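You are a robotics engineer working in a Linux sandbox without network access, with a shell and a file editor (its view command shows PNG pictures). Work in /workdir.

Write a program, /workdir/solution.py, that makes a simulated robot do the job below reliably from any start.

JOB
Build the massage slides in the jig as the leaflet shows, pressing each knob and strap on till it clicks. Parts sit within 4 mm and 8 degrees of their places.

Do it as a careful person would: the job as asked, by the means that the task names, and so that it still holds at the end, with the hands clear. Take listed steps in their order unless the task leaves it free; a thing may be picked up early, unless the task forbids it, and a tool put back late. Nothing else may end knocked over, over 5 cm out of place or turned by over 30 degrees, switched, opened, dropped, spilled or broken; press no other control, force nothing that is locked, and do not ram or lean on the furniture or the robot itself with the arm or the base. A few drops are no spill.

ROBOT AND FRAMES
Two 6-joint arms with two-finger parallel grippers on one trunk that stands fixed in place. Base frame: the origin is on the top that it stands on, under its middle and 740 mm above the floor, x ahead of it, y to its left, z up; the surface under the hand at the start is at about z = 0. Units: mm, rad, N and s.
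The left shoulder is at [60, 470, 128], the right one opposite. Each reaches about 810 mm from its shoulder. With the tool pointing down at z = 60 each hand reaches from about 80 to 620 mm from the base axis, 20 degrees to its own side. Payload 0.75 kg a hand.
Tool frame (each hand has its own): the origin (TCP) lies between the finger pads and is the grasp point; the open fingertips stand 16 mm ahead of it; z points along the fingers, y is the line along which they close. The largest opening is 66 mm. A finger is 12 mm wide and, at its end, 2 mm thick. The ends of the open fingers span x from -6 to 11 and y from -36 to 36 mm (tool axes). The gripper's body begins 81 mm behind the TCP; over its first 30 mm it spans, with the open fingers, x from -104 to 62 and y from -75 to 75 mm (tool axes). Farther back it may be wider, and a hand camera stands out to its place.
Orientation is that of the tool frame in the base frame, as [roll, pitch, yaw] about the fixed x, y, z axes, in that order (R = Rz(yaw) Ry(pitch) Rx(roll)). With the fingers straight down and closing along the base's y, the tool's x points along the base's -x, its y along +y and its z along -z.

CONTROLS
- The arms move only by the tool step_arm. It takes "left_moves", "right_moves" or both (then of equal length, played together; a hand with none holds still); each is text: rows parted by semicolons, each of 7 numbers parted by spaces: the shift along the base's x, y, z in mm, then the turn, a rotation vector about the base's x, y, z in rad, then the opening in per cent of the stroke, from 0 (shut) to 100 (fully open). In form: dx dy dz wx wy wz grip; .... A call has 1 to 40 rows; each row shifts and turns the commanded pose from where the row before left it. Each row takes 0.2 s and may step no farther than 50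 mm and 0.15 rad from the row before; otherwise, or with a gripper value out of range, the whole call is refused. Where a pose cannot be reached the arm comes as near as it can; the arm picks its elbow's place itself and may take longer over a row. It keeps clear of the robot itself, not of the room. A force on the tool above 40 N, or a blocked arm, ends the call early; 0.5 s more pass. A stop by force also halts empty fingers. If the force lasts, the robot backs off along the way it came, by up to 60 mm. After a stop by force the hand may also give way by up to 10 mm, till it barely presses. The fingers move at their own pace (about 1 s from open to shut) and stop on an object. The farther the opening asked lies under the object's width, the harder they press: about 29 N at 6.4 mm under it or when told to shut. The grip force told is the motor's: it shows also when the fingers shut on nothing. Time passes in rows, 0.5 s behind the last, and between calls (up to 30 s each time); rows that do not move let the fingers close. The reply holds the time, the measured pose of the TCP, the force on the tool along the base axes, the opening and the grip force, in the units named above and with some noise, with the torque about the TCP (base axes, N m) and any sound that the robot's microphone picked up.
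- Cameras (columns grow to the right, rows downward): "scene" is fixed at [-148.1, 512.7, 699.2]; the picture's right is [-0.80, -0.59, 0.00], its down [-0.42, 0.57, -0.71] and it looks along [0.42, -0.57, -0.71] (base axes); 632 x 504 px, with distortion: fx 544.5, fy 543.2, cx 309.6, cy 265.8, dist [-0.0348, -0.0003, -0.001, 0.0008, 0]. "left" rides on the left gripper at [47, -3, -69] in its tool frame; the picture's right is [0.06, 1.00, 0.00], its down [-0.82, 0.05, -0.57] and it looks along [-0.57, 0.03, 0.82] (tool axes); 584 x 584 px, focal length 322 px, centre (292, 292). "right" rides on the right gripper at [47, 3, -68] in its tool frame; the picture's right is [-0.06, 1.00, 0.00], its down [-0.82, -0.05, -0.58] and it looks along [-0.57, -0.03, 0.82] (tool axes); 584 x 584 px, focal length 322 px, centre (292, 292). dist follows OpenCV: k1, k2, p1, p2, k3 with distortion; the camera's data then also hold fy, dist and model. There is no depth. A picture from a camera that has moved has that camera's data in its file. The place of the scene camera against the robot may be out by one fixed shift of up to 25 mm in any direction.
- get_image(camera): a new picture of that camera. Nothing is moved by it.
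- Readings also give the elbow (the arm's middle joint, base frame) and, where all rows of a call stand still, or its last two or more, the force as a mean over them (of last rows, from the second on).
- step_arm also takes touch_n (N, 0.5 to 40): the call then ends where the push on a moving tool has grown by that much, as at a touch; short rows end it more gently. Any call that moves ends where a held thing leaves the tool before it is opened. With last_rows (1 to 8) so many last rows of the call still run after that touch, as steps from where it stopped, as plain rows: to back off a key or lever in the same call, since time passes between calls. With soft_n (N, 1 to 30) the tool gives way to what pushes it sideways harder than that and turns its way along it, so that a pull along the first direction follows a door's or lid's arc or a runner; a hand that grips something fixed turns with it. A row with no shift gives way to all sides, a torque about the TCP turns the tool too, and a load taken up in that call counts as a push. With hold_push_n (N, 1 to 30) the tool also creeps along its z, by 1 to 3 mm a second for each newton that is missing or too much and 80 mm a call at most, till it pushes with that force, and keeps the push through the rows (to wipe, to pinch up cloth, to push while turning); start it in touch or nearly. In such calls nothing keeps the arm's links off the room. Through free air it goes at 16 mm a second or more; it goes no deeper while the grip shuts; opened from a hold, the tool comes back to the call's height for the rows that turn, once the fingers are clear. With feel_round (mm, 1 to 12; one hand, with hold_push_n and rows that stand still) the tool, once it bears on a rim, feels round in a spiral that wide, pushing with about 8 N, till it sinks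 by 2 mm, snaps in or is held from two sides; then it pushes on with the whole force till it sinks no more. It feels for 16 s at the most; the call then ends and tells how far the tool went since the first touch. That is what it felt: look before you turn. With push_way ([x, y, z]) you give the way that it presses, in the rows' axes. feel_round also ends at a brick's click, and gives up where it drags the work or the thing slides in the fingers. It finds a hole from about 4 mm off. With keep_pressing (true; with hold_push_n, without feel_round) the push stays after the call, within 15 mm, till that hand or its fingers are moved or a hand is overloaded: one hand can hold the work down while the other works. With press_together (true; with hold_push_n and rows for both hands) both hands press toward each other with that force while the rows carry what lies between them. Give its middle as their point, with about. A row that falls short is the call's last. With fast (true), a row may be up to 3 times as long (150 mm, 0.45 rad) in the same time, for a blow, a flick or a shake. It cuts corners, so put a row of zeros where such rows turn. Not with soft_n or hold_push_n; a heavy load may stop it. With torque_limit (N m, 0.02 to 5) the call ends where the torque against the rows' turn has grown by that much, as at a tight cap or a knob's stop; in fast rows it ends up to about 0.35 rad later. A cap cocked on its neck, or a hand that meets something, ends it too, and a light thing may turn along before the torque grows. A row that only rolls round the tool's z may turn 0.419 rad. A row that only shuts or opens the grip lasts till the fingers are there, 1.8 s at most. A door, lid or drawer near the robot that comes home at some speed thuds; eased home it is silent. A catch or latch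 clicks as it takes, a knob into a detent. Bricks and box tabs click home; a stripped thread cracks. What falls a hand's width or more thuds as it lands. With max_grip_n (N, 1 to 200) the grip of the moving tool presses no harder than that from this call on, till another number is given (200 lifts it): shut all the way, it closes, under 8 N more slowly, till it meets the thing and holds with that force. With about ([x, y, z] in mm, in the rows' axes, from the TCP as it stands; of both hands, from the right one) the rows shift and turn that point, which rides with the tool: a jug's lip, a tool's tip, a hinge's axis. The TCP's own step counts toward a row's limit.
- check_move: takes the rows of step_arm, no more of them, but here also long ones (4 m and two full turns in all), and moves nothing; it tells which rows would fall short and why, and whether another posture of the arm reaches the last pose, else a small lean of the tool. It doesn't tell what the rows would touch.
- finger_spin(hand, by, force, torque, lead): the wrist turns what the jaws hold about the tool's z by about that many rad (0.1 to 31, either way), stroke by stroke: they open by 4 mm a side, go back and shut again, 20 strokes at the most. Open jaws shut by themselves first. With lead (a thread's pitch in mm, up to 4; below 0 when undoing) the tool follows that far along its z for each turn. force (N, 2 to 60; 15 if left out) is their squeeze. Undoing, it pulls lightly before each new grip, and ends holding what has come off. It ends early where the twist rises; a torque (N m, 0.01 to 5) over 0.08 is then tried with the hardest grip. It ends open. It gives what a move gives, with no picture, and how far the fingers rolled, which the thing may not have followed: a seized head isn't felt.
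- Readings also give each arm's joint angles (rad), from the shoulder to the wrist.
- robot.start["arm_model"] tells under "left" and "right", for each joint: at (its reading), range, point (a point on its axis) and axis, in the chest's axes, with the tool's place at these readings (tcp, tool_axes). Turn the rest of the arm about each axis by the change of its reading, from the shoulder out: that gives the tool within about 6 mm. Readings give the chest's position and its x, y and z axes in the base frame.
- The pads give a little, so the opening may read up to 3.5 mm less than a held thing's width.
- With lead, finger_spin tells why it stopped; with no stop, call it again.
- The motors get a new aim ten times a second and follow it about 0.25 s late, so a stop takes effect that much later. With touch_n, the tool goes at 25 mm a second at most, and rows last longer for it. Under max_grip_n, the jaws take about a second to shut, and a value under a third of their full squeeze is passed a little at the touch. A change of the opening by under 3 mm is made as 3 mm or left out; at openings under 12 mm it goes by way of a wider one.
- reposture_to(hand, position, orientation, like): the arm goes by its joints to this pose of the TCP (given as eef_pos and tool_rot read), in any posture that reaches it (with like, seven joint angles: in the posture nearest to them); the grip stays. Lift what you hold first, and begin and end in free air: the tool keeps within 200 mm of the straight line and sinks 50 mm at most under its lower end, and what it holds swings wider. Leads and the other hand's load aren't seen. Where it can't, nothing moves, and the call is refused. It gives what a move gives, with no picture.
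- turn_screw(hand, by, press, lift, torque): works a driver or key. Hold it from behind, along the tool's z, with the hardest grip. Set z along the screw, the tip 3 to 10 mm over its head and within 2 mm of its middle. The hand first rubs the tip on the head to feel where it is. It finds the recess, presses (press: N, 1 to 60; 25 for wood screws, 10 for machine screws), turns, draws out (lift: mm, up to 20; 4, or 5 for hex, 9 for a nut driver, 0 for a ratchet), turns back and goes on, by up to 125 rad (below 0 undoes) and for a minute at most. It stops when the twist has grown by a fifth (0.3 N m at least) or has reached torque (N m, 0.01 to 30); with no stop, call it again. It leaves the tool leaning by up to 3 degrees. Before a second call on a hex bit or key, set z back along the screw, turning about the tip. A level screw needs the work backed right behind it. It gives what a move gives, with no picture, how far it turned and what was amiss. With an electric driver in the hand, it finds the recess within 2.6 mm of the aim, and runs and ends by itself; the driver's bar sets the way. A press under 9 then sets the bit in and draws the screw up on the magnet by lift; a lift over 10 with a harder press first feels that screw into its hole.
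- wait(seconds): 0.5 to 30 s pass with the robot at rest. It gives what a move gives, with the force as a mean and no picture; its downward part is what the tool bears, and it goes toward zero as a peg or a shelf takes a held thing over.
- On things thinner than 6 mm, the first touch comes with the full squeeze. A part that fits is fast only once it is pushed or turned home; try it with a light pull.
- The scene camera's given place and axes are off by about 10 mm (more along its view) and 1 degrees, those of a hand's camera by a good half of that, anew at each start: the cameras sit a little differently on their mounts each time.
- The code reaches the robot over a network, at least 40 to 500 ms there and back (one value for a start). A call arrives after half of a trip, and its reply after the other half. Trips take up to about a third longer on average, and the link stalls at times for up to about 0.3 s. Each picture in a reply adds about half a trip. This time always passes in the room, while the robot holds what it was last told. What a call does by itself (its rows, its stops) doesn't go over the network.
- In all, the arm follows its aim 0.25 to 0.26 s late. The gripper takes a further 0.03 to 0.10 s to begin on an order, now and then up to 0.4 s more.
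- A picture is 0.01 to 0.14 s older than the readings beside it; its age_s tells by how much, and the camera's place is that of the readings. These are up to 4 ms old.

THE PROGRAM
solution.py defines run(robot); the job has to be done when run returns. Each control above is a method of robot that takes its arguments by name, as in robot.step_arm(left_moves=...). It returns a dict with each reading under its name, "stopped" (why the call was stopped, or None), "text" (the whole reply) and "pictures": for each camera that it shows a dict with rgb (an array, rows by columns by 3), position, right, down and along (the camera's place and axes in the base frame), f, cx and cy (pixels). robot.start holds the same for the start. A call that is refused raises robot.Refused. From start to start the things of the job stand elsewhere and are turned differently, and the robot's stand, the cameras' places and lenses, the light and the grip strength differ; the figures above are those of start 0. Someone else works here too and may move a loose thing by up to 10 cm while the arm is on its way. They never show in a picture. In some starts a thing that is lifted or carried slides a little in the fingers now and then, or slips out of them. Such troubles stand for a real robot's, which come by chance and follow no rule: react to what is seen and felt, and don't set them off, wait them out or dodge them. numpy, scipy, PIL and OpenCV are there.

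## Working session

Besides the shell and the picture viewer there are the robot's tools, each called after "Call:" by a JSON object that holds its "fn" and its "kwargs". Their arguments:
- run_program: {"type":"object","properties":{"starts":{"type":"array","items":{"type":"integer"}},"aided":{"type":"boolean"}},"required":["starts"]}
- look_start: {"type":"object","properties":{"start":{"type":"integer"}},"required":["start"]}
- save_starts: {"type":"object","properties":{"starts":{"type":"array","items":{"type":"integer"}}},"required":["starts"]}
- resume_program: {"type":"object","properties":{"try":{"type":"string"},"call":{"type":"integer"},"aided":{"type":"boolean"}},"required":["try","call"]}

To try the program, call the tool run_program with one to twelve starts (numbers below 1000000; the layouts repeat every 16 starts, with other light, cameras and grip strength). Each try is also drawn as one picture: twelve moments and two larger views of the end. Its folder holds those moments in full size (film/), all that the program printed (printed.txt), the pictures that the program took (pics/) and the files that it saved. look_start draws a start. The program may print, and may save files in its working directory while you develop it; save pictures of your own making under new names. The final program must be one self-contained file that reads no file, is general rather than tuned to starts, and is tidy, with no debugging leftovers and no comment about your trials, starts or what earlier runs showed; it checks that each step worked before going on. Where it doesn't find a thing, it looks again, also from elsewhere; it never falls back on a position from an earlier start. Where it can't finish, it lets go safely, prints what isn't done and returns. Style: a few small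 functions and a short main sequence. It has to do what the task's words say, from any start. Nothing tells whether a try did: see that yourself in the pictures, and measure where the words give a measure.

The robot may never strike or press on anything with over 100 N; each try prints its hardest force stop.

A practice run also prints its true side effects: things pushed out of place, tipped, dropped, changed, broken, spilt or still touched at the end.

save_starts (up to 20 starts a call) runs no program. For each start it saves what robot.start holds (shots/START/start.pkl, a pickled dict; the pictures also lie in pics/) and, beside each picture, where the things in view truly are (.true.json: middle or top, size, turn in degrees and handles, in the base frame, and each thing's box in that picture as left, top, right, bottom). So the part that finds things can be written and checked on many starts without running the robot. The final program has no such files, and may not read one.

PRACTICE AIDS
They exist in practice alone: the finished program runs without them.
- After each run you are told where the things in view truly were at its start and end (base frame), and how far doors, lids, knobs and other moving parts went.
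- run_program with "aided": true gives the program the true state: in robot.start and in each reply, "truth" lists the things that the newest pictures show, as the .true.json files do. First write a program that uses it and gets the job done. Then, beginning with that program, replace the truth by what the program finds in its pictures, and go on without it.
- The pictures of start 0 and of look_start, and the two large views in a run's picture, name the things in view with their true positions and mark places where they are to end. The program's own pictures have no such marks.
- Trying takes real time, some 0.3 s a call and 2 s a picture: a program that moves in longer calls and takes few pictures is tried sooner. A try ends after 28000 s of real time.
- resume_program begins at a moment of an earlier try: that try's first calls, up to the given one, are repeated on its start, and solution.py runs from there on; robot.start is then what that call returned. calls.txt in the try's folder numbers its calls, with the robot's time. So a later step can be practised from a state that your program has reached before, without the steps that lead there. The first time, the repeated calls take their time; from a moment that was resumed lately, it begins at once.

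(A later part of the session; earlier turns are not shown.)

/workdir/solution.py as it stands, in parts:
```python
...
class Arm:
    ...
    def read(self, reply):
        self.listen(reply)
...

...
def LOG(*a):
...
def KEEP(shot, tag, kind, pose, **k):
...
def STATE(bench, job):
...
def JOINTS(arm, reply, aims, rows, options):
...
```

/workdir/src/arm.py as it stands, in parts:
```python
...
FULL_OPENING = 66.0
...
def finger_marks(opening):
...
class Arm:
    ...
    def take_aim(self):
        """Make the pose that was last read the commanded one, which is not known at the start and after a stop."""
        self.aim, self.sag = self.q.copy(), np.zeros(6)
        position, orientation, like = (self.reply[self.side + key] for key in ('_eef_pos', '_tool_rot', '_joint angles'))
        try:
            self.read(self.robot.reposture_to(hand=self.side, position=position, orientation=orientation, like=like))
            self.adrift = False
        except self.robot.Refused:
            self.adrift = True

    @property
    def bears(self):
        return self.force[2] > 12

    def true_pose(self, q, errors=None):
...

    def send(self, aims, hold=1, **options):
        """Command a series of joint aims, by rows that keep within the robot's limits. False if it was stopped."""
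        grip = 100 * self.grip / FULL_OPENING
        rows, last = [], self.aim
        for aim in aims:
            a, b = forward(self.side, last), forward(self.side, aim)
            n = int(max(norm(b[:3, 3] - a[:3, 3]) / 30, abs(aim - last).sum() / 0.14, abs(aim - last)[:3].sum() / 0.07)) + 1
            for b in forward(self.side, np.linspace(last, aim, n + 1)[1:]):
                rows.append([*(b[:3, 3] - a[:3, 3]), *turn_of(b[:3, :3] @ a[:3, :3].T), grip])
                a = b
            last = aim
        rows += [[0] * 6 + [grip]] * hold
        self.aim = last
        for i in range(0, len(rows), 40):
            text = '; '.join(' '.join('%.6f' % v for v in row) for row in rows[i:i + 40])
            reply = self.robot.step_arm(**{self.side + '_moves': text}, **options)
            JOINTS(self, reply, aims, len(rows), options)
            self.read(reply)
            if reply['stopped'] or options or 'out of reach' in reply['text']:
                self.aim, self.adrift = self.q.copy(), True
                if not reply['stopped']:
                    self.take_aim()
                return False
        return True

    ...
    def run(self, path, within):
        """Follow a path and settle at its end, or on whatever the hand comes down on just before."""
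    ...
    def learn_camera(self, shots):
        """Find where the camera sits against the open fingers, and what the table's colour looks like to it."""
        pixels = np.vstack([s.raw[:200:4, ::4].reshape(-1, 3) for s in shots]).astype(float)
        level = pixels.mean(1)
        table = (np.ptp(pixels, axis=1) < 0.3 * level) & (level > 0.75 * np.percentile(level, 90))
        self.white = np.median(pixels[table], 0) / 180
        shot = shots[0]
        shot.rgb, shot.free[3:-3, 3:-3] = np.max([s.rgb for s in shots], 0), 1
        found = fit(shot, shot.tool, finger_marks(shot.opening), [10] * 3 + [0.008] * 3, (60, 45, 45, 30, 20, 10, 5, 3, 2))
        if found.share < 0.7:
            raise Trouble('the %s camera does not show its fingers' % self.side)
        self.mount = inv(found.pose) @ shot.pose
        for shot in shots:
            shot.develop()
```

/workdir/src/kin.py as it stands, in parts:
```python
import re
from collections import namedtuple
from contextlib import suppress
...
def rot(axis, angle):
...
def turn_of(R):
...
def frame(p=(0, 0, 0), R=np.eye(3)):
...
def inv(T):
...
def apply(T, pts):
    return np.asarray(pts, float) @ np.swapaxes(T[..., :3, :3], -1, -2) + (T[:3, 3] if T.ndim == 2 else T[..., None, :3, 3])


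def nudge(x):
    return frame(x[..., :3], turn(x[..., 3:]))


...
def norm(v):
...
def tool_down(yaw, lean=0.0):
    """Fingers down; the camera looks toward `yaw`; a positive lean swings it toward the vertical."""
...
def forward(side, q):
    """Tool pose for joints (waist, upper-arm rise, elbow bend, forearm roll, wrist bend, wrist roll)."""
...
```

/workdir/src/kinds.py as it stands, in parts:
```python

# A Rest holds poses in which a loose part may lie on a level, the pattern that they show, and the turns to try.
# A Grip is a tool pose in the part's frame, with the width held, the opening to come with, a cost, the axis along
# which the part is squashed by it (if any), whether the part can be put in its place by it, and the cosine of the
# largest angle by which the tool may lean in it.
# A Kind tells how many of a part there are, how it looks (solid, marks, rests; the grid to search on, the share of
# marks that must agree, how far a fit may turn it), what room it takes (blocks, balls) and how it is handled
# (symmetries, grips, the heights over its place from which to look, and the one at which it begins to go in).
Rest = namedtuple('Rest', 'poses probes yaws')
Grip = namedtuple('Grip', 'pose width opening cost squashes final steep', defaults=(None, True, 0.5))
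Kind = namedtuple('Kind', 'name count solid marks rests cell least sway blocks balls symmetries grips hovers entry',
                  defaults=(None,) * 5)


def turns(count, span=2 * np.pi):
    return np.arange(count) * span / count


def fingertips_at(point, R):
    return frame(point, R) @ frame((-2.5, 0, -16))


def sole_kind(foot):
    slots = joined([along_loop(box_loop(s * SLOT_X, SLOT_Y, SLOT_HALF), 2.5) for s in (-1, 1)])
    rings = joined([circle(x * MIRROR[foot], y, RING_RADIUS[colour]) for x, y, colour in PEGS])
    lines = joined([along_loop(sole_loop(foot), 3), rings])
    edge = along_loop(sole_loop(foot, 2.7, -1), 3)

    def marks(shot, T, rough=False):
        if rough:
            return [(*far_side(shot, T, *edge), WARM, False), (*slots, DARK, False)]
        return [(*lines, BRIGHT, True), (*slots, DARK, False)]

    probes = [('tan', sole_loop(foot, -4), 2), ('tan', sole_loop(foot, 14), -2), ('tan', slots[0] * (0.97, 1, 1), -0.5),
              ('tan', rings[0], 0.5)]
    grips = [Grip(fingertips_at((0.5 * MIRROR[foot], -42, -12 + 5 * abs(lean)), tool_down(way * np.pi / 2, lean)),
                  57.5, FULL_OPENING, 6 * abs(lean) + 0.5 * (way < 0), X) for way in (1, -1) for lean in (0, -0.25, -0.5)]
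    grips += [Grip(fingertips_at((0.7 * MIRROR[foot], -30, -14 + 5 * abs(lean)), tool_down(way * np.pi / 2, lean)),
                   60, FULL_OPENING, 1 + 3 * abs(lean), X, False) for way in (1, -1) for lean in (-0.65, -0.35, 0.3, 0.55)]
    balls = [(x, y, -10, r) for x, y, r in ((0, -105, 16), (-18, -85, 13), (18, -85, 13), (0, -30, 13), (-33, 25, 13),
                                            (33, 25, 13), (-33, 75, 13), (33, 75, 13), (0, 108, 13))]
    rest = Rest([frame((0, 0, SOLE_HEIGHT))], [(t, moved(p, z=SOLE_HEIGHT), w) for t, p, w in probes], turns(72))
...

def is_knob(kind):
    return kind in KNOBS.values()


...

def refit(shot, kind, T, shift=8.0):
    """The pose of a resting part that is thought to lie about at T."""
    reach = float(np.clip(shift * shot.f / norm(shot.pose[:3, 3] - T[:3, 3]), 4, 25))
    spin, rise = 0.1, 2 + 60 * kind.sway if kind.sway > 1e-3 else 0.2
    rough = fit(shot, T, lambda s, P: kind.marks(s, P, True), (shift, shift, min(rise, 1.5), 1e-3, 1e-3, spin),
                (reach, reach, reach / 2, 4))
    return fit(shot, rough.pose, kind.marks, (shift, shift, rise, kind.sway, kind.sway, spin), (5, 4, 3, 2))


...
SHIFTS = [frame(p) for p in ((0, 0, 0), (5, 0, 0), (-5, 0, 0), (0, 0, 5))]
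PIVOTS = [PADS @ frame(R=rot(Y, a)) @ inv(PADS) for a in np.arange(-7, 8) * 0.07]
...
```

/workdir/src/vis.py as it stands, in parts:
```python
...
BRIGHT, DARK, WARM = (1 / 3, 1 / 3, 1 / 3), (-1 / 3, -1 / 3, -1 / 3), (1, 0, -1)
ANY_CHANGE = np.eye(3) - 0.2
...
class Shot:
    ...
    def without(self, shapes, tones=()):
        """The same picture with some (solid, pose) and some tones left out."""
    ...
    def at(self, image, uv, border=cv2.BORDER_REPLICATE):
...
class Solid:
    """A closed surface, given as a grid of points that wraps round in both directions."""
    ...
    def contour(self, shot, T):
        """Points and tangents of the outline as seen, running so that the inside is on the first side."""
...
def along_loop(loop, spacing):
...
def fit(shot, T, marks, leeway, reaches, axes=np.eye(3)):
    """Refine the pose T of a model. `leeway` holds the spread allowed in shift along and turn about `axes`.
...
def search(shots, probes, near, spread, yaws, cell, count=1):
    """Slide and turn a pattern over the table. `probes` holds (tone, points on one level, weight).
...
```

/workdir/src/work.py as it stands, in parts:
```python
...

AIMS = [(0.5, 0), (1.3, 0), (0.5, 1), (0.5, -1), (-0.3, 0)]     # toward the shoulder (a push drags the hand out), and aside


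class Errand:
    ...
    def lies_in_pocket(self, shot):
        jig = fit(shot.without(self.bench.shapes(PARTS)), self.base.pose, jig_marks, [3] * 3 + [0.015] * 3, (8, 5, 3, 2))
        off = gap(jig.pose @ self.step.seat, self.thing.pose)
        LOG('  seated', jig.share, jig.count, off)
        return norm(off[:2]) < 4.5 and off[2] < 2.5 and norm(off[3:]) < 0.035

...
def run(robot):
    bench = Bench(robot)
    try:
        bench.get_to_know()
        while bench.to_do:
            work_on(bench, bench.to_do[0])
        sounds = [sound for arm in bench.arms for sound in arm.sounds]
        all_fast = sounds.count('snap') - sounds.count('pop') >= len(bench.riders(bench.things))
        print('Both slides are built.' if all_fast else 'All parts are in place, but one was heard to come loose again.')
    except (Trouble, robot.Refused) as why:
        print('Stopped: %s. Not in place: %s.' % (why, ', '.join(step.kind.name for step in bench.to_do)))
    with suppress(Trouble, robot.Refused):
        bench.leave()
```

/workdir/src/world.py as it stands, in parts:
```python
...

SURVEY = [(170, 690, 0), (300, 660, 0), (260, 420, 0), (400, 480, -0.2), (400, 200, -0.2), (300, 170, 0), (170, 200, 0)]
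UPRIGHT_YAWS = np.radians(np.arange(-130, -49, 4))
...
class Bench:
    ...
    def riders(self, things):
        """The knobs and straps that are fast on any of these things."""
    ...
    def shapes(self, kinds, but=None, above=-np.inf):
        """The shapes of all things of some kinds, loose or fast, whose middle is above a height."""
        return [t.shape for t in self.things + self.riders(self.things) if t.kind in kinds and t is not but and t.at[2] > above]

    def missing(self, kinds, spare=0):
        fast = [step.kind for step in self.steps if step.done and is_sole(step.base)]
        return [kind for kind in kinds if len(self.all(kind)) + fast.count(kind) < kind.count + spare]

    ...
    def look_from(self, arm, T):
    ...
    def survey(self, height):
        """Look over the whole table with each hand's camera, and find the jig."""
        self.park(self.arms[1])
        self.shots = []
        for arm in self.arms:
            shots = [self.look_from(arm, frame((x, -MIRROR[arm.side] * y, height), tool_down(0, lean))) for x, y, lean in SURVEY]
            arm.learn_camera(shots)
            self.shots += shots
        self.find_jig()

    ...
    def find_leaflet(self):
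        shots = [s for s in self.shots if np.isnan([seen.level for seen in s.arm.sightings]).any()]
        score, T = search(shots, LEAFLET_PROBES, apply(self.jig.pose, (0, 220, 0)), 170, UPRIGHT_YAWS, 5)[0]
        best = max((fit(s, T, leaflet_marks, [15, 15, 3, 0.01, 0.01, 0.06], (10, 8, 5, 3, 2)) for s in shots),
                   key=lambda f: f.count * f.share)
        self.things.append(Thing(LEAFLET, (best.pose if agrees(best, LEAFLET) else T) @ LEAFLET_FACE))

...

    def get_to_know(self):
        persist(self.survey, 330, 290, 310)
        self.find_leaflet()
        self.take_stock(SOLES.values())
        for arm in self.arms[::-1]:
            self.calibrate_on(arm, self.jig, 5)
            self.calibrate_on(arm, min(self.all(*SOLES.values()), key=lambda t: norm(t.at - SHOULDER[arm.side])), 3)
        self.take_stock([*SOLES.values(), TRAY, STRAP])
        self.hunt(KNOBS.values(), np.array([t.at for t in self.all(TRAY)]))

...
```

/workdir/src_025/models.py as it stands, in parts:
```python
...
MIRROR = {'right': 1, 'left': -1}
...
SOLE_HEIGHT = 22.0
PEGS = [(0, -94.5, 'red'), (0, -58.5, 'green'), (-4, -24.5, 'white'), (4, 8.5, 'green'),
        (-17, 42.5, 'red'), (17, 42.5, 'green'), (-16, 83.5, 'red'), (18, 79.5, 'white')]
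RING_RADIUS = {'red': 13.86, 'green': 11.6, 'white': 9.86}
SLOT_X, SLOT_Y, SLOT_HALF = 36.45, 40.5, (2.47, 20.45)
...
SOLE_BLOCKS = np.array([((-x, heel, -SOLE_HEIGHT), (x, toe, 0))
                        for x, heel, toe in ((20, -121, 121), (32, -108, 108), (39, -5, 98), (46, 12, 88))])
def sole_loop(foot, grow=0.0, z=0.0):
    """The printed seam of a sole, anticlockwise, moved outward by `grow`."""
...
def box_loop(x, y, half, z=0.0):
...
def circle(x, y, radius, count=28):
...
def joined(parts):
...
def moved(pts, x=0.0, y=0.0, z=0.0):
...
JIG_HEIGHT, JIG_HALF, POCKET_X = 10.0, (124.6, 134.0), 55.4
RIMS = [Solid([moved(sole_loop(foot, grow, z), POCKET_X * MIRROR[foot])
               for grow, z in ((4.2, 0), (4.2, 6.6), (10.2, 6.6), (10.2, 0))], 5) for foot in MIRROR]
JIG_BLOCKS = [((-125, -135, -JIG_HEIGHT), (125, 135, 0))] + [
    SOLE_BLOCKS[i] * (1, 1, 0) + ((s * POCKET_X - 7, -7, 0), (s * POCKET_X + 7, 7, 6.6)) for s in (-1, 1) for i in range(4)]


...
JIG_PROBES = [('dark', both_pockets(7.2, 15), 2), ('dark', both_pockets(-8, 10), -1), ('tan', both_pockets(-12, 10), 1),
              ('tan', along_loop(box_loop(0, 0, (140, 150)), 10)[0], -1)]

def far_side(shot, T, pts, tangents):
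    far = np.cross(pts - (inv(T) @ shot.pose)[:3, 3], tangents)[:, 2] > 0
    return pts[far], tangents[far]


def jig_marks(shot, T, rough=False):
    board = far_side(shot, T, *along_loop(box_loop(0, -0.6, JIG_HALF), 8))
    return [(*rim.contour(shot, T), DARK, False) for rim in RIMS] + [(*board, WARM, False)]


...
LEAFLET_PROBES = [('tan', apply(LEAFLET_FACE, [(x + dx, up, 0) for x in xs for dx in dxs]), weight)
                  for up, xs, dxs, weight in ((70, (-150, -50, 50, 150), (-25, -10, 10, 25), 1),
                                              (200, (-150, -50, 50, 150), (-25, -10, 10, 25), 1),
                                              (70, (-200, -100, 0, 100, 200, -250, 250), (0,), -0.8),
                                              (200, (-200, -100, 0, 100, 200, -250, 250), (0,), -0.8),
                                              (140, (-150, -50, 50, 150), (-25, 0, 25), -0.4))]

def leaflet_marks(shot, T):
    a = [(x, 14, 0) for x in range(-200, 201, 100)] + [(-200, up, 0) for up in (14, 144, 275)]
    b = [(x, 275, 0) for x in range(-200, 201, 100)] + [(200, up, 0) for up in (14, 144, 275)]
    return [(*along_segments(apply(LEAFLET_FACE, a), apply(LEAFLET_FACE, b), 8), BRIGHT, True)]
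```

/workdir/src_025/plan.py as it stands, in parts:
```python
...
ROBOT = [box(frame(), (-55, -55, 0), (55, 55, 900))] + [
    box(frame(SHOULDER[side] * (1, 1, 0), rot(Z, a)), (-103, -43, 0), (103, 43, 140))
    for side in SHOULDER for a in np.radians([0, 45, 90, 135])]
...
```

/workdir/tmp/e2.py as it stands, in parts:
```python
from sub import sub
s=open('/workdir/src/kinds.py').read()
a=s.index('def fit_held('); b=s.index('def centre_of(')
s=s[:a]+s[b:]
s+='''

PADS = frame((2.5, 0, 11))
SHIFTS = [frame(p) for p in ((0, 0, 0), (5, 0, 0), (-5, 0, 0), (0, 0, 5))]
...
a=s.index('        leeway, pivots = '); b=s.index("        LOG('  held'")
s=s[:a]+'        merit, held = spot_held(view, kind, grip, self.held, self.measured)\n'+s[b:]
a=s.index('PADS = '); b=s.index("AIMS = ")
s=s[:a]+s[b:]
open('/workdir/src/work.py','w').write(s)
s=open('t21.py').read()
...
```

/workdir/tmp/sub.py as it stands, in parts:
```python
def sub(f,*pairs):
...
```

```bash
cd /workdir; cp -r src src_028; cat > final.py <<'EOF'
"""Builds the final solution.py from src (no logging hooks) and lints it a little."""
import ast, re, sys, builtins
parts = 'kin vis models arm kinds calib plan world work'.split()
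text = ''.join(open('/workdir/src/%s.py' % p).read() for p in parts)
text = ''.join(l for l in text.splitlines(True) if not re.match(r'\s*(LOG|KEEP|STATE|JOINTS)\(', l))
tree = ast.parse(text)
open(sys.argv[1] if len(sys.argv) > 1 else '/workdir/solution.py', 'w').write(text)
print(len(text.splitlines()), 'lines')
for i, l in enumerate(text.splitlines(), 1):
    if len(l) > 120: print('long', i, len(l), l[:90])
    if l != l.rstrip(): print('trailing', i)
loads = {n.id for n in ast.walk(tree) if isinstance(n, ast.Name) and isinstance(n.ctx, ast.Load)}
attrs = {n.attr for n in ast.walk(tree) if isinstance(n, ast.Attribute) and isinstance(n.ctx, ast.Load)}
defined = set(dir(builtins))
for n in ast.walk(tree):
    if isinstance(n, (ast.FunctionDef, ast.ClassDef)):
        defined.add(n.name)
        if n.name not in loads | attrs and not n.name.startswith('__') and n.name != 'run': print('unused def', n.name)
    if isinstance(n, ast.Name) and isinstance(n.ctx, ast.Store):
        defined.add(n.id)
        if n.id not in loads and n.id != '_': print('unused name', n.id, n.lineno)
    if isinstance(n, ast.Attribute) and isinstance(n.ctx, ast.Store) and n.attr not in attrs: print('unused attr', n.attr, n.lineno)
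    if isinstance(n, ast.arg): defined.add(n.arg)
    if isinstance(n, ast.ExceptHandler) and n.name: defined.add(n.name)
    if isinstance(n, ast.alias):
        name = n.asname or n.name; defined.add(name)
        if name not in loads: print('unused import', name)
    if isinstance(n, ast.FunctionDef):
        ld = {m.id for m in ast.walk(n) if isinstance(m, ast.Name) and isinstance(m.ctx, ast.Load)}
        st = {m.id for m in ast.walk(n) if isinstance(m, ast.Name) and isinstance(m.ctx, ast.Store)} | {a.arg for a in n.args.args}
        if st - ld - {'_', 'self'}: print('unused in', n.name, st - ld - {'_', 'self'})
        if n.end_lineno - n.lineno > 24: print('big', n.name, n.end_lineno - n.lineno + 1)
print('undefined', loads - defined)
EOF
python3 final.py tmp/final_try.py
```

```text
1585 lines
long 45 124     return np.asarray(pts, float) @ np.swapaxes(T[..., :3, :3], -1, -2) + (T[:3, 3] if T.n
long 366 124     SOLE_BLOCKS[i] * (1, 1, 0) + ((s * POCKET_X - 7, -7, 0), (s * POCKET_X + 7, 7, 6.6)) f
long 475 121         position, orientation, like = (self.reply[self.side + key] for key in ('_eef_pos',
long 516 124             n = int(max(norm(b[:3, 3] - a[:3, 3]) / 30, abs(aim - last).sum() / 0.14, abs(
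long 619 123         found = fit(shot, shot.tool, finger_marks(shot.opening), [10] * 3 + [0.008] * 3, (
long 662 122                   57.5, FULL_OPENING, 6 * abs(lean) + 0.5 * (way < 0), X) for way in (1, -
long 664 123                    60, FULL_OPENING, 1 + 3 * abs(lean), X, False) for way in (1, -1) for l
long 668 131     solid = Solid([sole_loop(foot, 2.8, z) * (width, 1, 1) for width, z in ((0, 0), (1, 0)
long 681 121         """The outline, and the hole if it shows. Seen steeply, a coloured wall mirrors th
long 685 122         return [(pts[shows], tangents[shows], ANY_CHANGE, False)] + [(hole, -around, DARK,
long 694 127                    final=False) for lean, z, deep in ((-0.92, 6, 0), (0.62, 5.5, 0), (np.p
long 711 130     tab = [(36.5, z, 1, 0, thick, wide) for z, thick, wide in ((-13, 0, 0), (-13, 1.6, 19)
long 745 128     return Kind('strap', 2, solid, lambda shot, T, rough=False: [(*solid.contour(shot, T),
long 746 128                 [((-40, -26, -TAB_LENGTH), (40, 26, STRAP_TOP))], balls, frame(R=rot(Z, tu
long 762 125     return Solid([box_loop(*middle[:2], half[:2] * k, z) for k, z in ((0, low[2]), (1, low
long 767 126 ARM_FOOT = Solid([moved(circle(0, 0, r, 8)[0], z=z) for r, z in ((0, 0), (115, 0), (115, 2
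long 774 126 LEAFLET = Kind('leaflet', 1, slab((-215, 0, -2), (215, 305, 0)), None, None, 5, 0.7, 0, [(
long 1098 128         return [t.shape for t in self.things + self.riders(self.things) if t.kind in kinds
long 1234 129             shots = [self.look_from(arm, frame((x, -MIRROR[arm.side] * y, height), tool_do
long 1334 124 AIMS = [(0.5, 0), (1.3, 0), (0.5, 1), (0.5, -1), (-0.3, 0)]     # toward the shoulder (a p
long 1410 121         jig = fit(shot.without(self.bench.shapes(PARTS)), self.base.pose, jig_marks, [3] *
long 1581 121         print('Both slides are built.' if all_fast else 'All parts are in place, but one w
big find_marks 30
unused in jig_marks {'rough'}
unused in leaflet_marks {'shot', 'T'}
big knob_kind 26
big strap_kind 39
big calibrate 27
unused in marks {'rough'}
unused in find_leaflet {'score'}
undefined set()
```

```bash
cd /workdir/tmp; cat lib.py | head -60; cat sub.py; cat sim.py | head -50; ls
```

```text
import sys,pickle,json,glob,time
def LOG(*a): pass
def KEEP(*a,**k): pass
def JOINTS(*a): pass
def near_truth(t): return None
for _p in ('kin','vis','models','arm','kinds','calib','plan','world','work'): exec(open('/workdir/src/%s.py'%_p).read())
np.set_printoptions(suppress=True,linewidth=200,precision=2)
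def loadpic(path):
    p=json.load(open(path.replace('.png','.json'))); p['rgb']=cv2.imread(path)[...,::-1].copy(); return p
def save(name,rgb): cv2.imwrite('/workdir/tmp/'+name,np.clip(rgb,0,255).astype(np.uint8)[...,::-1])
def tile(ims,n):
    h=max(i.shape[0] for i in ims); w=max(i.shape[1] for i in ims)
    ims=[np.pad(i,((0,h-i.shape[0]),(0,w-i.shape[1]),(0,0))) for i in ims]
    ims+= [np.zeros_like(ims[0])]*(-len(ims)%n)
    return np.vstack([np.hstack(ims[i:i+n]) for i in range(0,len(ims),n)])
def fake_arm(d):
    a=Arm.__new__(Arm); a.side=d['side']; a.errors=d['errors'].copy(); a.mount=d['mount']; a.white=d['white']; a.opening=d['opening']; a.sag=np.zeros(6); a.sightings=[]; return a
def unpack(d,arm=None):
    a=arm or fake_arm(d); a.opening=d['opening']
    s=Shot(dict(rgb=d['rgb'],f=322.1,cx=292.,cy=292.),a,d['q']); s.truth=d['truth']; s.n=d['n']; s.side=d['side']; s.d=d
    return s
def survey(n):
    D=pickle.load(open('/workdir/runs/%s_start%d/shots.pkl'%('008' if n<4 else '009',n),'rb'))
    arms={d['side']:fake_arm(d) for d in D}
    return [unpack(d,arms[d['side']]) for d in D],arms
def mosaic(shots,xr=(-50,800),yr=(-900,900),s=0.8,z=5):
    xs=np.arange(xr[1],xr[0],-1/s); ys=np.arange(yr[1],yr[0],-1/s)
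    Y,X=np.meshgrid(ys,xs); P=np.stack([X,Y,0*X+z],-1)
    out=np.zeros(X.shape+(3,)); best=np.full(X.shape,1e9)
    for sh in shots:
        uv=sh.pixels(np.eye(4),P); ok=sh.at(sh.free,uv,cv2.BORDER_CONSTANT)>0
        d=np.linalg.norm(P-sh.pose[:3,3],axis=-1); ok&=(d<best)&(apply(inv(sh.pose),P)[...,2]>10)
        out[ok]=sh.at(sh.rgb,uv)[ok]; best[ok]=d[ok]
    return out.clip(0,255)
def draw(shot,T,marks,im=None,c=(0,255,0),k=1):
    im=cv2.resize(shot.rgb.clip(0,255).astype(np.uint8),None,fx=k,fy=k,interpolation=cv2.INTER_CUBIC) if im is None else im
    for m in marks(shot,T):
        if len(m[0]):
            for u in (shot.pixels(T,m[0])+.5)*k-.5: cv2.circle(im,tuple((u*4).round().astype(int).tolist()),2,c,-1,cv2.LINE_AA,2)
    return im
def crop(im,uv,r):
    u,v=int(uv[0]),int(uv[1]); im=np.pad(im,((r,r),(r,r),(0,0))); u=min(max(u,0),im.shape[1]-2*r); v=min(max(v,0),im.shape[0]-2*r); return im[v:v+2*r,u:u+2*r]
def calibrated(n,verbose=False):
    S,arms=survey(n); best=(0,None); F=[]
    for i,s in enumerate(S):
        sc,T=search([s],JIG_PROBES,(330,0),520,np.radians(np.arange(-120,-59,5)),5)[0]
        if sc>.2:
            f=fit(s,raised(T,10),jig_marks,[15,15,15,.06,.06,.06],(10,10,6,4,3,2)); F.append(f); best=max(best,(sc,i,f.pose))
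    for f in F:
        if norm(f.pose[:2,3]-best[2][:2,3])<150: note(f)
    jig=calibrate(arms.values(),best[2])
    for s in S: s.develop()
    return S,arms,jig
def load(run,name='shots.pkl'):
    D=pickle.load(open(glob.glob('/workdir/runs/%s/'%run)[0]+name,'rb')); return [unpack(d) for d in D]
KINDS={k.name:k for k in [*SOLES.values(),*KNOBS.values(),STRAP,JIG,TRAY]}
def kept(run,test=lambda d:True):
    f=open(glob.glob('/workdir/runs/%s/'%run)[0]+'kept.pkl','rb'); out=[]
    while True:
        try: d=pickle.load(f)
def sub(f,*pairs):
    s=open('/workdir/src/%s.py'%f).read()
    for a,b in pairs:
        assert s.count(a)==1,(f,a,s.count(a))
        s=s.replace(a,b)
    open('/workdir/src/%s.py'%f,'w').write(s)
from lib import *
K={**KINDS,'leaflet':LEAFLET}
def bench_of(run):
    D=states(run)[0]
    b=Bench.__new__(Bench); b.dice=np.random.default_rng(0); b.arms=[]; b.misses=[]; b.steps=leaflet_steps()
    for v in D['arms']: a=Arm.__new__(Arm); vars(a).update(v); b.arms.append(a)
    b.things=[Thing(K[t[0]],t[1]) for t in D['things']]; b.jig=b.all(JIG)[0]
    return b
RUNS=['018_start0','018_start5']+['020_start%d'%n for n in (13,17,18,19,20,22,23,24,26,27,28,30)]
if __name__=='__main__':
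  for run in sys.argv[1:] or RUNS:
    b=bench_of(run); out=[]; t0=time.time()
    for i,st in enumerate(b.steps):
        t=choose(b,st.kind); goal=b.all(st.base)[0].pose@st.seat; o=[]
        for _ in range(6):
            h=b.plan(t,goal,0)
            if not h: o.append('NONE'); break
            g=[g is h.grip for g in st.kind.grips].index(True)
            own=min(clearance(P@h.local,hand_balls(h.grip.opening),ROBOT) for P in (t.pose,h.target))
            o.append('%s%d'%(h.arm.side[0],g)+('' if h.last else '@%d,%d,%d'%tuple(h.target[:3,3]))+('!%d'%own if own<10 else '')); t.pose=h.target
            if h.last: break
        t.pose=goal; st.done=True; st.base is JIG or b.things.remove(t)
        if i<2 or i>17 or len(o)>1 or o[0][1]!='0': out.append('%d:'%i+'>'.join(o))
    print(run,'yj %d'%b.jig.at[1],' '.join(out),'%ds'%(time.time()-t0),flush=True)
a.png
a.py
a.txt
b.png
b.py
b.txt
ba2.py
ba_fing.py
ba_jig.py
ba_knob.py
ba_sole.py
ba_strap.py
base.py
bias.py
c.png
c.py
cal.py
ds.py
e1.py
e2.py
e3.py
e4.py
e5.py
e6.py
e7.py
e8.py
e9.py
ev1.pkl
ev1.py
ev10.py
ev11.py
ev2.py
ev3.py
ev4.py
ev9.py
final_try.py
fp024_start48.pkl
fp024_start49.pkl
ins.py
j.py
j2.py
jig_ba2.pkl
jl.py
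k.py
kb.py
knobs.pkl
l.sh
l2.sh
left0.png
left1.png
lib.py
m.png
m1.png
mk015.py
o1.txt
o2.txt
plans.py
pr.py
pr2.py
reach.py
resume.py
right0.png
right1.png
scene0.png
scene1.png
sim.py
snap.py
snap2.py
sole2.pkl
sole_tex.npy
src_old
straps.pkl
sub.py
sum.py
t1.py
t10.py
t11.py
t12.py
t13.py
t14.py
t15.py
t16.py
t17.py
t18.py
t19.py
t2.py
t20.py
t21.py
t22.py
t23.py
t3.py
t4.py
t5.py
t6.py
t7.py
t8.py
t9.py
t9.txt
t_knob.py
t_tray.py
v.py
v10.py
v2.py
v8.py
v9.py
white.pkl
```

```bash
cd /workdir/tmp; cat > dumpk.py <<'EOF'
"""Fingerprint of all model data, to see that tidying changes nothing."""
import sys, hashlib, numpy as np
g = {}
exec(open(sys.argv[1]).read(), g)
def flat(x):
    if isinstance(x, g['Solid']): return flat(x.grid) + [x.spacing]
    if isinstance(x, np.ndarray): return [round(float(v), 9) + 0.0 for v in x.ravel()]
    if isinstance(x, (list, tuple)): return [v for y in x for v in flat(y)]
    if isinstance(x, dict): return flat(list(x.values()))
    if callable(x): return ['f']
    if isinstance(x, (int, float, np.number)) and not isinstance(x, bool): return [round(float(x), 9) + 0.0]
    return [x]
for name in 'SOLES KNOBS STRAP TRAY JIG LEAFLET SLOTS ARM_FOOT JIG_BLOCKS JIG_PROBES LEAFLET_PROBES RIMS ROBOT PIVOTS SHIFTS AIMS'.split():
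    f = flat(g[name]); print(name, len(f), hashlib.md5(repr(f).encode()).hexdigest()[:10])
EOF
cp final_try.py final_028.py; python3 dumpk.py final_028.py > k_old.txt; (time python3 sim.py 018_start5 020_start13 020_start28 > sim_old.txt) 2>&1 | grep real; cat sim_old.txt
cat > tidy1.py <<'EOF'
from sub import sub
sub('kin',
("import re\n", '''"""Builds the two massage slides in their jig: the soles, then the red, green and white knobs, then the straps.

Everything is found with the hand cameras, by fitting models of the things to the pictures, and the arms' errors are
calibrated on the jig. Each part is looked at before it is taken, measured in the fingers, lined up with its place in
one picture and pressed until it clicks. A part that has gone is searched for. Lengths are in mm, poses are 4 x 4
matrices in the base frame. The main sequence is run(), at the end.
"""
import re
'''),
("""    return np.asarray(pts, float) @ np.swapaxes(T[..., :3, :3], -1, -2) + (T[:3, 3] if T.ndim == 2 else T[..., None, :3, 3])
""", """    shift = T[:3, 3] if T.ndim == 2 else T[..., None, :3, 3]
    return np.asarray(pts, float) @ np.swapaxes(T[..., :3, :3], -1, -2) + shift
"""),
("def nudge(x):\n", 'def nudge(x):\n    """The pose for a shift and a rotation vector."""\n'))

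sub('models',
("""    SOLE_BLOCKS[i] * (1, 1, 0) + ((s * POCKET_X - 7, -7, 0), (s * POCKET_X + 7, 7, 6.6)) for s in (-1, 1) for i in range(4)]
""", """    block * (1, 1, 0) + ((x - 7, -7, 0), (x + 7, 7, 6.6)) for x in (-POCKET_X, POCKET_X) for block in SOLE_BLOCKS]
"""),
("def far_side(shot, T, pts, tangents):\n", 'def far_side(shot, T, pts, tangents):\n    """The part of a top face\'s edge that is turned away from the camera, so that no wall shows beside it."""\n'),
("def jig_marks(shot, T, rough=False):", "def jig_marks(shot, T):"),
("""def leaflet_marks(shot, T):
""", """def leaflet_marks(shot, T):
    \"\"\"The lines between the leaflet's pictures.\"\"\"
"""))

sub('arm',
("""        position, orientation, like = (self.reply[self.side + key] for key in ('_eef_pos', '_tool_rot', '_joint angles'))
        try:
            self.read(self.robot.reposture_to(hand=self.side, position=position, orientation=orientation, like=like))
""", """        place, angles, joints = (self.reply[self.side + key] for key in ('_eef_pos', '_tool_rot', '_joint angles'))
        try:
            self.read(self.robot.reposture_to(hand=self.side, position=place, orientation=angles, like=joints))
"""),
("""    def send(self, aims, hold=1, **options):
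        \"\"\"Command a series of joint aims, by rows that keep within the robot's limits. False if it was stopped.\"\"\"
        grip = 100 * self.grip / FULL_OPENING
        rows, last = [], self.aim
        for aim in aims:
            a, b = forward(self.side, last), forward(self.side, aim)
            n = int(max(norm(b[:3, 3] - a[:3, 3]) / 30, abs(aim - last).sum() / 0.14, abs(aim - last)[:3].sum() / 0.07)) + 1
            for b in forward(self.side, np.linspace(last, aim, n + 1)[1:]):
                rows.append([*(b[:3, 3] - a[:3, 3]), *turn_of(b[:3, :3] @ a[:3, :3].T), grip])
                a = b
            last = aim
        rows += [[0] * 6 + [grip]] * hold
        self.aim = last
        for i in range(0, len(rows), 40):
""", """    def rows_to(self, aim):
        \"\"\"Shifts and turns that lead on to a joint aim, each short enough for one row.\"\"\"
        start, swing = self.aim, abs(aim - self.aim)
        way = norm(forward(self.side, aim)[:3, 3] - forward(self.side, start)[:3, 3])
        count = int(max(way / 30, swing.sum() / 0.14, swing[:3].sum() / 0.07)) + 1
        poses = forward(self.side, np.linspace(start, aim, count + 1))
        self.aim = aim
        return [[*(b[:3, 3] - a[:3, 3]), *turn_of(b[:3, :3] @ a[:3, :3].T)] for a, b in zip(poses, poses[1:])]

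    def send(self, aims, hold=1, **options):
        \"\"\"Command a series of joint aims, then hold still for some rows. False if the arm was stopped.\"\"\"
        steps = [step for aim in aims for step in self.rows_to(aim)] + [[0] * 6] * hold
        rows = [step + [100 * self.grip / FULL_OPENING] for step in steps]
        for i in range(0, len(rows), 40):
"""),
("""        found = fit(shot, shot.tool, finger_marks(shot.opening), [10] * 3 + [0.008] * 3, (60, 45, 45, 30, 20, 10, 5, 3, 2))
""", """        found = fit(shot, shot.tool, finger_marks(shot.opening), [10] * 3 + [0.008] * 3,
                    (60, 45, 45, 30, 20, 10, 5, 3, 2))
"""),
("""    def bears(self):
""", """    def bears(self):
        \"\"\"Whether the hand is pressing down on something.\"\"\"
"""))

s = open('/workdir/src/kinds.py').read()
head, tail = s[:s.index('# A Rest holds')], s[s.index('def is_knob(kind):'):]
body = '''# A Rest holds poses in which a loose part may lie on a level, the pattern that they show, and the turns to try.
Rest = namedtuple('Rest', 'poses probes yaws')

# A Grip is a tool pose in the part's frame, with the width held, the opening to come with, a cost, the axis along
# which the part is squashed by it (if any), whether the part can be put in its place by it, and the cosine of the
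# largest angle by which the tool may lean in it.
Grip = namedtuple('Grip', 'pose width opening cost squashes final steep', defaults=(None, True, 0.5))

# A Kind tells how many of a thing there are, what room it takes (blocks; balls when it is carried), how it looks
# (solid, marks, rests; the grid to search on, the share of marks that must agree, how far a fit may tilt it) and how
# it is handled (symmetries, grips, the heights over its place from which to look, and that at which it begins to go in).
Kind = namedtuple('Kind', 'name count blocks balls solid marks rests cell least sway symmetries grips hovers entry',
                  defaults=(None,) * 11)


def turns(count, span=2 * np.pi):
    return np.arange(count) * span / count


def fingertips_at(point, R):
    return frame(point, R) @ frame((-2.5, 0, -16))


def slab(low, high):
    middle, half = np.add(low, high) / 2, np.subtract(high, low) / 2
    levels = (0, low[2]), (1, low[2]), (1, high[2]), (0, high[2])
    return Solid([box_loop(*middle[:2], half[:2] * size, z) for size, z in levels])


def sole_grips(foot):
    """Across the waist; the grips that lean far serve only to move a sole on the table."""
    def across(x, y, z, way, lean):
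        return fingertips_at((x * MIRROR[foot], y, z + 5 * abs(lean)), tool_down(way * np.pi / 2, lean))

    return ([Grip(across(0.5, -42, -12, way, lean), 57.5, FULL_OPENING, 6 * abs(lean) + 0.5 * (way < 0), X)
             for way, lean in product((1, -1), (0, -0.25, -0.5))]
            + [Grip(across(0.7, -30, -14, way, lean), 60, FULL_OPENING, 1 + 3 * abs(lean), X, False)
               for way, lean in product((1, -1), (-0.65, -0.35, 0.3, 0.55))])


def sole_kind(foot):
    slots = joined([along_loop(box_loop(s * SLOT_X, SLOT_Y, SLOT_HALF), 2.5) for s in (-1, 1)])
    rings = joined([circle(x * MIRROR[foot], y, RING_RADIUS[colour]) for x, y, colour in PEGS])
    lines = joined([along_loop(sole_loop(foot), 3), rings])
    edge = along_loop(sole_loop(foot, 2.7, -1), 3)

    def marks(shot, T, rough=False):
        if rough:
            return [(*far_side(shot, T, *edge), WARM, False), (*slots, DARK, False)]
        return [(*lines, BRIGHT, True), (*slots, DARK, False)]

    pattern = (sole_loop(foot, -4), 2), (sole_loop(foot, 14), -2), (slots[0] * (0.97, 1, 1), -0.5), (rings[0], 0.5)
    probes = [('tan', moved(pts, z=SOLE_HEIGHT), weight) for pts, weight in pattern]
    balls = [(x, y, -10, r) for x, y, r in ((0, -105, 16), (-18, -85, 13), (18, -85, 13), (0, -30, 13), (-33, 25, 13),
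                                            (33, 25, 13), (-33, 75, 13), (33, 75, 13), (0, 108, 13))]
    solid = Solid([sole_loop(foot, 2.8, z) * (width, 1, 1)
                   for width, z in ((0, 0), (1, 0), (1, -SOLE_HEIGHT), (0, -SOLE_HEIGHT))])
    return Kind(foot + ' sole', 1, SOLE_BLOCKS, balls, solid, marks,
                [Rest([frame((0, 0, SOLE_HEIGHT))], probes, turns(72))], cell=4, least=0.7, sway=0.1,
                symmetries=frame()[None], grips=sole_grips(foot), hovers=(70, 14), entry=7)


def knob_grips(radius):
    """From above; the grips from the side and from below serve to stand a fallen knob up."""
    width, opening = 2 * radius, 2 * radius + 13
    others = ((-0.92, 6, 0), (0.62, 5.5, 0), (np.pi / 2, 5.5, 4), (-np.pi / 2, 5.5, 4),
              (np.pi - 0.92, 6, 2), (np.pi + 0.62, 6, 2), (np.pi, 8, 0))
    return ([Grip(fingertips_at((0, 0, 3.2 + 5 * abs(lean)), tool_down(0, lean)), width, opening, 25 * lean ** 2)
             for lean in (0, -0.2, -0.4)]
            + [Grip(fingertips_at((0, 0, z), tool_down(0, lean)) @ frame((0, 0, deep)), width, opening, 1, final=False)
               for lean, z, deep in others])


def knob_kind(colour, count, radius, height):
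    dome = np.linspace(0, np.pi / 2, 5)
    profile = [(0, 0), (radius - 0.8, 0), (radius, 0.8),
               *zip(radius * np.cos(dome) ** 1.1, height * (0.63 + 0.37 * np.sin(dome) ** 1.1))]
    solid = Solid([moved(circle(0, 0, r, 20)[0], z=z) for r, z in profile], radius / 8)
    hole, around = circle(0, 0, 2.8, 80)

    def marks(shot, T, rough=False):
        """The outline, and the hole if it shows. Seen steeply, a coloured wall mirrors the ground at its foot."""
        steepness = (inv(T) @ shot.pose)[2, 3] / norm(shot.pose[:3, 3] - T[:3, 3])
        pts, tangents = solid.contour(shot, T)
        shows = (pts[:, 2] > 2) | (steepness < 0.925 or colour == 'white')
        outline = [(pts[shows], tangents[shows], ANY_CHANGE, False)]
        return outline + [(hole, -around, DARK, False)] if steepness < -0.4 else outline

    probes = [(colour, moved(circle(0, 0, 0.55 * radius)[0], z=0.8 * height), 1),
              (colour, moved(circle(0, 0, radius + 6)[0], z=0.5 * height), -1)]
    on_its_side = frame((0, 0, radius), rot(Z, turns(12)) @ rot(Y, np.pi / 2)) @ frame((0, 0, -height / 2))
    rest = Rest([frame(), frame((0, 0, height), rot(X, np.pi)), *on_its_side], probes, [0])
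    return Kind(colour + ' knob', count, [((1 - radius, 1 - radius, 0), (radius - 1, radius - 1, height))],
                [(0, 0, height / 2, radius)], solid, marks, [rest], cell=2, least=0.7 if colour == 'white' else 0.55,
                sway=1e-4, symmetries=frame(R=rot(Z, turns(24))), grips=knob_grips(radius), hovers=(28, 12), entry=7)


# A strap as it stands in a sole: its tabs reach down from the origin, which lies in the sole's top face.
TAB_LENGTH, STRAP_HALF, STRAP_TOP = 13.0, 25.8, 56.0
ARCH = np.array([(37.3, 0), (37.0, 12.9), (36.0, 23.0), (34.1, 31.3), (31.4, 37.8), (28.2, 43.1), (24.4, 47.0),
                 (20.3, 49.9), (15.3, 52.0), (9.1, 53.3), (0, 53.7)])
ARCH = np.vstack([ARCH, ARCH[-2::-1] * (-1, 1)])
ALONG_ARCH = np.gradient(ARCH, axis=0)
OUT_OF_ARCH = ALONG_ARCH[:, ::-1] * (1, -1) / norm(ALONG_ARCH)[:, None]


def strap_solid():
    tab = [(36.5, z, 1, 0, thick, wide)
           for z, thick, wide in ((-13, 0, 0), (-13, 1.6, 19), (-11.5, 1.9, 19.35), (0, 1.9, 19.35))]
    cuts = (tab + [(*p, *n, 2.3, STRAP_HALF) for p, n in zip(ARCH, OUT_OF_ARCH)]
            + [(-x, z, -1, 0, thick, wide) for x, z, _, _, thick, wide in tab[::-1]])
    corners = (1, 1), (1, -1), (-1, -1), (-1, 1)
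    return Solid([[(x + i * thick * nx, j * wide, z + i * thick * nz) for i, j in corners]
                  for x, z, nx, nz, thick, wide in cuts])


def strap_rests():
    """A strap lies on its edge, stands on its tabs, or rests on its back."""
    def wall(grow, y):
        legs = [(s * (36.5 + grow), z) for s in (-1, 1) for z in (-10, -4, 6)]
        return np.insert(np.vstack([ARCH + grow * OUT_OF_ARCH, legs]), 1, y, axis=1)

    def across(x, z):
        return np.array([(s * x, y, z) for s in (-1, 1) for y in np.linspace(-20, 20, 7)])

    mouth = np.array([(x, 0, z) for x in (-15, 0, 15) for z in (-25, -10, 5, 20)])
    on_edge = ([(wall(0, y), 1) for y in (-20, 0, 22)] + [(wall(16, y), -0.8) for y in (-26, 26)]
               + [(moved(mouth, y=y), -0.5) for y in (-26, 26)])
    upright = ([(across(x, z), 1) for x, z in ((36, -6), (36, 25), (22, 50), (7, 54))]
               + [(along_loop(box_loop(0, 0, (55, 42), z), 10)[0], -1.5) for z in (-13, 50)])
    return [Rest([T], [('dark', apply(T, pts), weight) for pts, weight in pattern], yaws) for T, pattern, yaws in (
        (frame((0, 22, STRAP_HALF), rot(X, np.pi / 2)), on_edge, turns(36)),
        (frame((0, 0, TAB_LENGTH)), upright, turns(18, np.pi)),
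        (frame((0, 0, STRAP_TOP), rot(X, np.pi)), upright, turns(18, np.pi)))]


def strap_grips():
    """Across its top to put it in; by its wall to move it while it lies, and by a leg to stand it up."""
    grips = [Grip(fingertips_at((0, 0, 44 + 5 * abs(lean)), tool_down(0, lean)), 2 * STRAP_HALF, FULL_OPENING,
                  12 * lean ** 2, Y) for lean in (0, -0.2, -0.4)]
    edge_on = rot(X, -np.pi / 2)
    for i, way, lean in product((1, 3, 6, 10, 14, 17, 19), (1, -1), (0, -0.35, -0.7)):
        along = np.arctan2(-ALONG_ARCH[i, 1] * way, ALONG_ARCH[i, 0] * way)
        pose = fingertips_at((ARCH[i, 0], 18, ARCH[i, 1]), edge_on @ tool_down(along, lean)) @ frame((0, 0, 7))
        grips.append(Grip(pose, 4.6, 30, 1 + 2 * abs(lean), final=False, steep=0.7))
    for (way, z), side, lean in product(((-1, 2), (1, 12)), (-1, 1), (-0.9, -0.75, 0.6, 0.75)):
        R = edge_on @ tool_down(way * np.sign(lean) * np.pi / 2, lean)
        grips.append(Grip(fingertips_at((37.1 * side, 11, z), R), 4.6, 24, 1, final=False))
    return grips


def strap_kind():
    solid = strap_solid()
    balls = [(x, y, z, 12) for x, z in ((-33, -1), (33, -1), (-23, 40), (23, 40)) for y in (-14, 14)]
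    return Kind('strap', 2, [((-40, -26, -TAB_LENGTH), (40, 26, STRAP_TOP))], balls, solid,
                lambda shot, T, rough=False: [(*solid.contour(shot, T), DARK, False)], strap_rests(), cell=3,
                least=0.87, sway=0.015, symmetries=frame(R=rot(Z, turns(2))), grips=strap_grips(), hovers=(32, 18),
                entry=TAB_LENGTH)


def tray_kind(half=(108, 61), floor=4.0):
    probes = [('tray', along_loop(box_loop(0, 0, np.add(half, grow), floor), 6)[0], weight)
              for grow, weight in ((-9, 1), (9, -1))]
    edge = along_loop(box_loop(0, 0, half, 2), 5)
    corners = box_loop(0, 0, np.subtract(half, 1))
    blocks = [((-half[0], -half[1], -floor), (*half, 0))]
    blocks += [np.sort(ends, 0) + ((-1, -1, 0), (1, 1, 3)) for ends in zip(corners, np.roll(corners, 1, 0))]
    return Kind('tray', 2, blocks, solid=slab(*blocks[0]),
                marks=lambda shot, T, rough=False: [(*far_side(shot, T, *edge), DARK, False)],
                rests=[Rest([frame((0, 0, floor))], probes, turns(36, np.pi))], cell=5, least=0.5, sway=1e-4)


SOLES = {foot: sole_kind(foot) for foot in MIRROR}
KNOBS = {'red': knob_kind('red', 6, 11.8, 16.3), 'green': knob_kind('green', 6, 9.85, 14.6),
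         'white': knob_kind('white', 4, 8.15, 14.1)}
STRAP, TRAY = strap_kind(), tray_kind()
PARTS = [*SOLES.values(), *KNOBS.values(), STRAP]
JIG = Kind('jig', 1, JIG_BLOCKS, marks=jig_marks, cell=5, least=0.6)
LEAFLET = Kind('leaflet', 1, [((-215, -150, -220), (215, 310, 0))], solid=slab((-215, 0, -2), (215, 305, 0)), least=0.7)
SLOTS = [slab((x - SLOT_HALF[0], SLOT_Y - SLOT_HALF[1], -1), (x + SLOT_HALF[0], SLOT_Y + SLOT_HALF[1], 0))
         for x in (-SLOT_X, SLOT_X)]
ARM_FOOT = Solid([moved(circle(0, 0, r, 8)[0], z=z)
                  for r, z in ((0, 0), (115, 0), (115, 25), (70, 30), (70, 150), (0, 150))])


'''
tail = tail.replace('def refit(shot', '# ---------------------------------------------------------------- seeing parts, lying or held\n\ndef refit(shot')
open('/workdir/src/kinds.py', 'w').write(head + body + tail)

sub('world',
("""        return [t.shape for t in self.things + self.riders(self.things) if t.kind in kinds and t is not but and t.at[2] > above]
""", """        return [t.shape for t in self.things + self.riders(self.things)
                if t.kind in kinds and t is not but and t.at[2] > above]
"""),
("""            shots = [self.look_from(arm, frame((x, -MIRROR[arm.side] * y, height), tool_down(0, lean))) for x, y, lean in SURVEY]
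""", """            shots = [self.look_from(arm, frame((x, -MIRROR[arm.side] * y, height), tool_down(0, lean)))
                     for x, y, lean in SURVEY]
"""),
("        score, T = search(shots, LEAFLET_PROBES", "        _, T = search(shots, LEAFLET_PROBES"),
("""    def missing(self, kinds, spare=0):
""", """    def missing(self, kinds, spare=0):
        \"\"\"Those of the kinds of which not all parts are known.\"\"\"
"""),
("""    def get_to_know(self):
""", """    def get_to_know(self):
        \"\"\"Survey the table, calibrate both arms, and find all the parts.\"\"\"
"""),
("SURVEY = [(170,", "# Places (x, outward y) and leans of a hand from which its side of the table is surveyed.\nSURVEY = [(170,"))

sub('work',
("""AIMS = [(0.5, 0), (1.3, 0), (0.5, 1), (0.5, -1), (-0.3, 0)]     # toward the shoulder (a push drags the hand out), and aside
""", """# Where to aim a press: toward the shoulder, as a push drags the hand outward, and aside.
AIMS = [(0.5, 0), (1.3, 0), (0.5, 1), (0.5, -1), (-0.3, 0)]
"""),
("""        jig = fit(shot.without(self.bench.shapes(PARTS)), self.base.pose, jig_marks, [3] * 3 + [0.015] * 3, (8, 5, 3, 2))
""", """        view = shot.without(self.bench.shapes(PARTS))
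        jig = fit(view, self.base.pose, jig_marks, [3] * 3 + [0.015] * 3, (8, 5, 3, 2))
"""),
("""        print('Both slides are built.' if all_fast else 'All parts are in place, but one was heard to come loose again.')
""", """        print('Both slides are built.' if all_fast else 'Not done: a part was heard to come loose again.')
"""))
EOF
python3 tidy1.py; cd ..; python3 final.py tmp/final_try.py; cd tmp; python3 sim.py 018_start5 020_start13 020_start28 > sim_new.txt; cat sim_new.txt
```

```text
real	0m44.485s
018_start5 yj -294 0:r3 1:r1 18:r51@150,-694,13>r0 19:l55@481,124,25>r46@110,-694,13>r0 14s
020_start13 yj -198 0:r0 1:l3@110,201,22>r1 18:r46@230,-598,13>r0 19:l51@110,-118,13>r0 11s
020_start28 yj -201 0:r9@230,-721,22>r0 1:l3@150,118,22>r0 7:l0@150,-1,0>r0 13:r1 14:r1 17:r1 18:r39@481,-700,25>r46@110,-681,13>r0 19:l46@150,78,13>r0 18s
1642 lines
long 650 121 # it is handled (symmetries, grips, the heights over its place from which to look, and tha
big find_marks 30
unused in leaflet_marks {'shot', 'T'}
big calibrate 27
unused in marks {'rough'}
undefined set()
018_start5 yj -294 0:r3 1:r1 18:r51@150,-694,13>r0 19:l55@481,124,25>r46@110,-694,13>r0 14s
020_start13 yj -198 0:r0 1:l3@110,201,22>r1 18:r46@230,-598,13>r0 19:l51@110,-118,13>r0 11s
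020_start28 yj -201 0:r9@230,-721,22>r0 1:l3@150,118,22>r0 7:l0@150,-1,0>r0 13:r1 14:r1 17:r1 18:r39@481,-700,25>r46@110,-681,13>r0 19:l46@150,78,13>r0 17s
```

```bash
cd /workdir/tmp; python3 - <<'EOF'
from sub import sub
sub('kinds', ("""# (solid, marks, rests; the grid to search on, the share of marks that must agree, how far a fit may tilt it) and how
# it is handled (symmetries, grips, the heights over its place from which to look, and that at which it begins to go in).
""", """# (solid, marks, rests; the grid to search on, the share of marks that must agree, how far a fit may tilt it) and how
# it is handled (symmetries, grips, the heights over its place from which to look, and that at which it enters).
"""))
EOF
cd ..; python3 final.py tmp/final_try.py; cd tmp; cat > eq.py <<'EOF'
import numpy as np
G = []
for f in ('final_028.py', 'final_try.py'):
    g = {}; exec(open(f).read(), g); G.append(g)
def flat(x):
    if type(x).__name__ == 'Solid': return flat(x.grid) + [x.spacing]
    if isinstance(x, np.ndarray): return [round(float(v), 8) + 0.0 for v in x.ravel()]
    if isinstance(x, (list, tuple)): return [v for y in x for v in flat(y)]
    if callable(x): return ['f']
    if isinstance(x, (int, float, np.number)) and not isinstance(x, bool): return [round(float(x), 8) + 0.0]
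    return [x]
for a, b in zip(*[[*g['PARTS'], g['TRAY'], g['JIG'], g['LEAFLET']] for g in G]):
    print(a.name, [f for f in a._fields if flat(getattr(a, f)) != flat(getattr(b, f))])
for n in 'SLOTS ARM_FOOT JIG_BLOCKS AIMS'.split(): print(n, flat(G[0][n]) == flat(G[1][n]))
rng = np.random.default_rng(0); out = []
aims = [np.array([0.3, 1.2, 1.5, 0, 1.2, 0.2]) + rng.normal(size=6) * s for s in (0.3, 0.01, 0.2, 0, 0.4, 0.5, 0.4)]
for g in G:
    calls = []
    class R:
        def step_arm(self, **k): calls.append(k); return dict(stopped=None, text='')
    a = g['Arm'].__new__(g['Arm']); a.robot = R(); a.side = 'left'; a.grip = 30; a.aim = aims[0]; a.read = lambda r: None
    a.send(aims[1:]); a.send([], hold=4); a.send(np.array(aims[:3]), hold=2)
    out.append((np.array([[float(v) for v in r.split()] for c in calls for r in c['left_moves'].split(';')]), len(calls), a.aim))
print(out[0][0].shape, out[1][0].shape, abs(out[0][0] - out[1][0]).max(), out[0][1], out[1][1], out[0][2] - out[1][2])
EOF
python3 eq.py
```

```text
1642 lines
big find_marks 30
unused in leaflet_marks {'T', 'shot'}
big calibrate 27
unused in marks {'rough'}
undefined set()
right sole []
left sole []
red knob []
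green knob []
white knob []
strap []
tray []
jig ['sway']
leaflet ['cell', 'sway']
SLOTS True
ARM_FOOT True
JIG_BLOCKS True
AIMS True
(109, 7) (109, 7) 0.0 4 4 [0. 0. 0. 0. 0. 0.]
```

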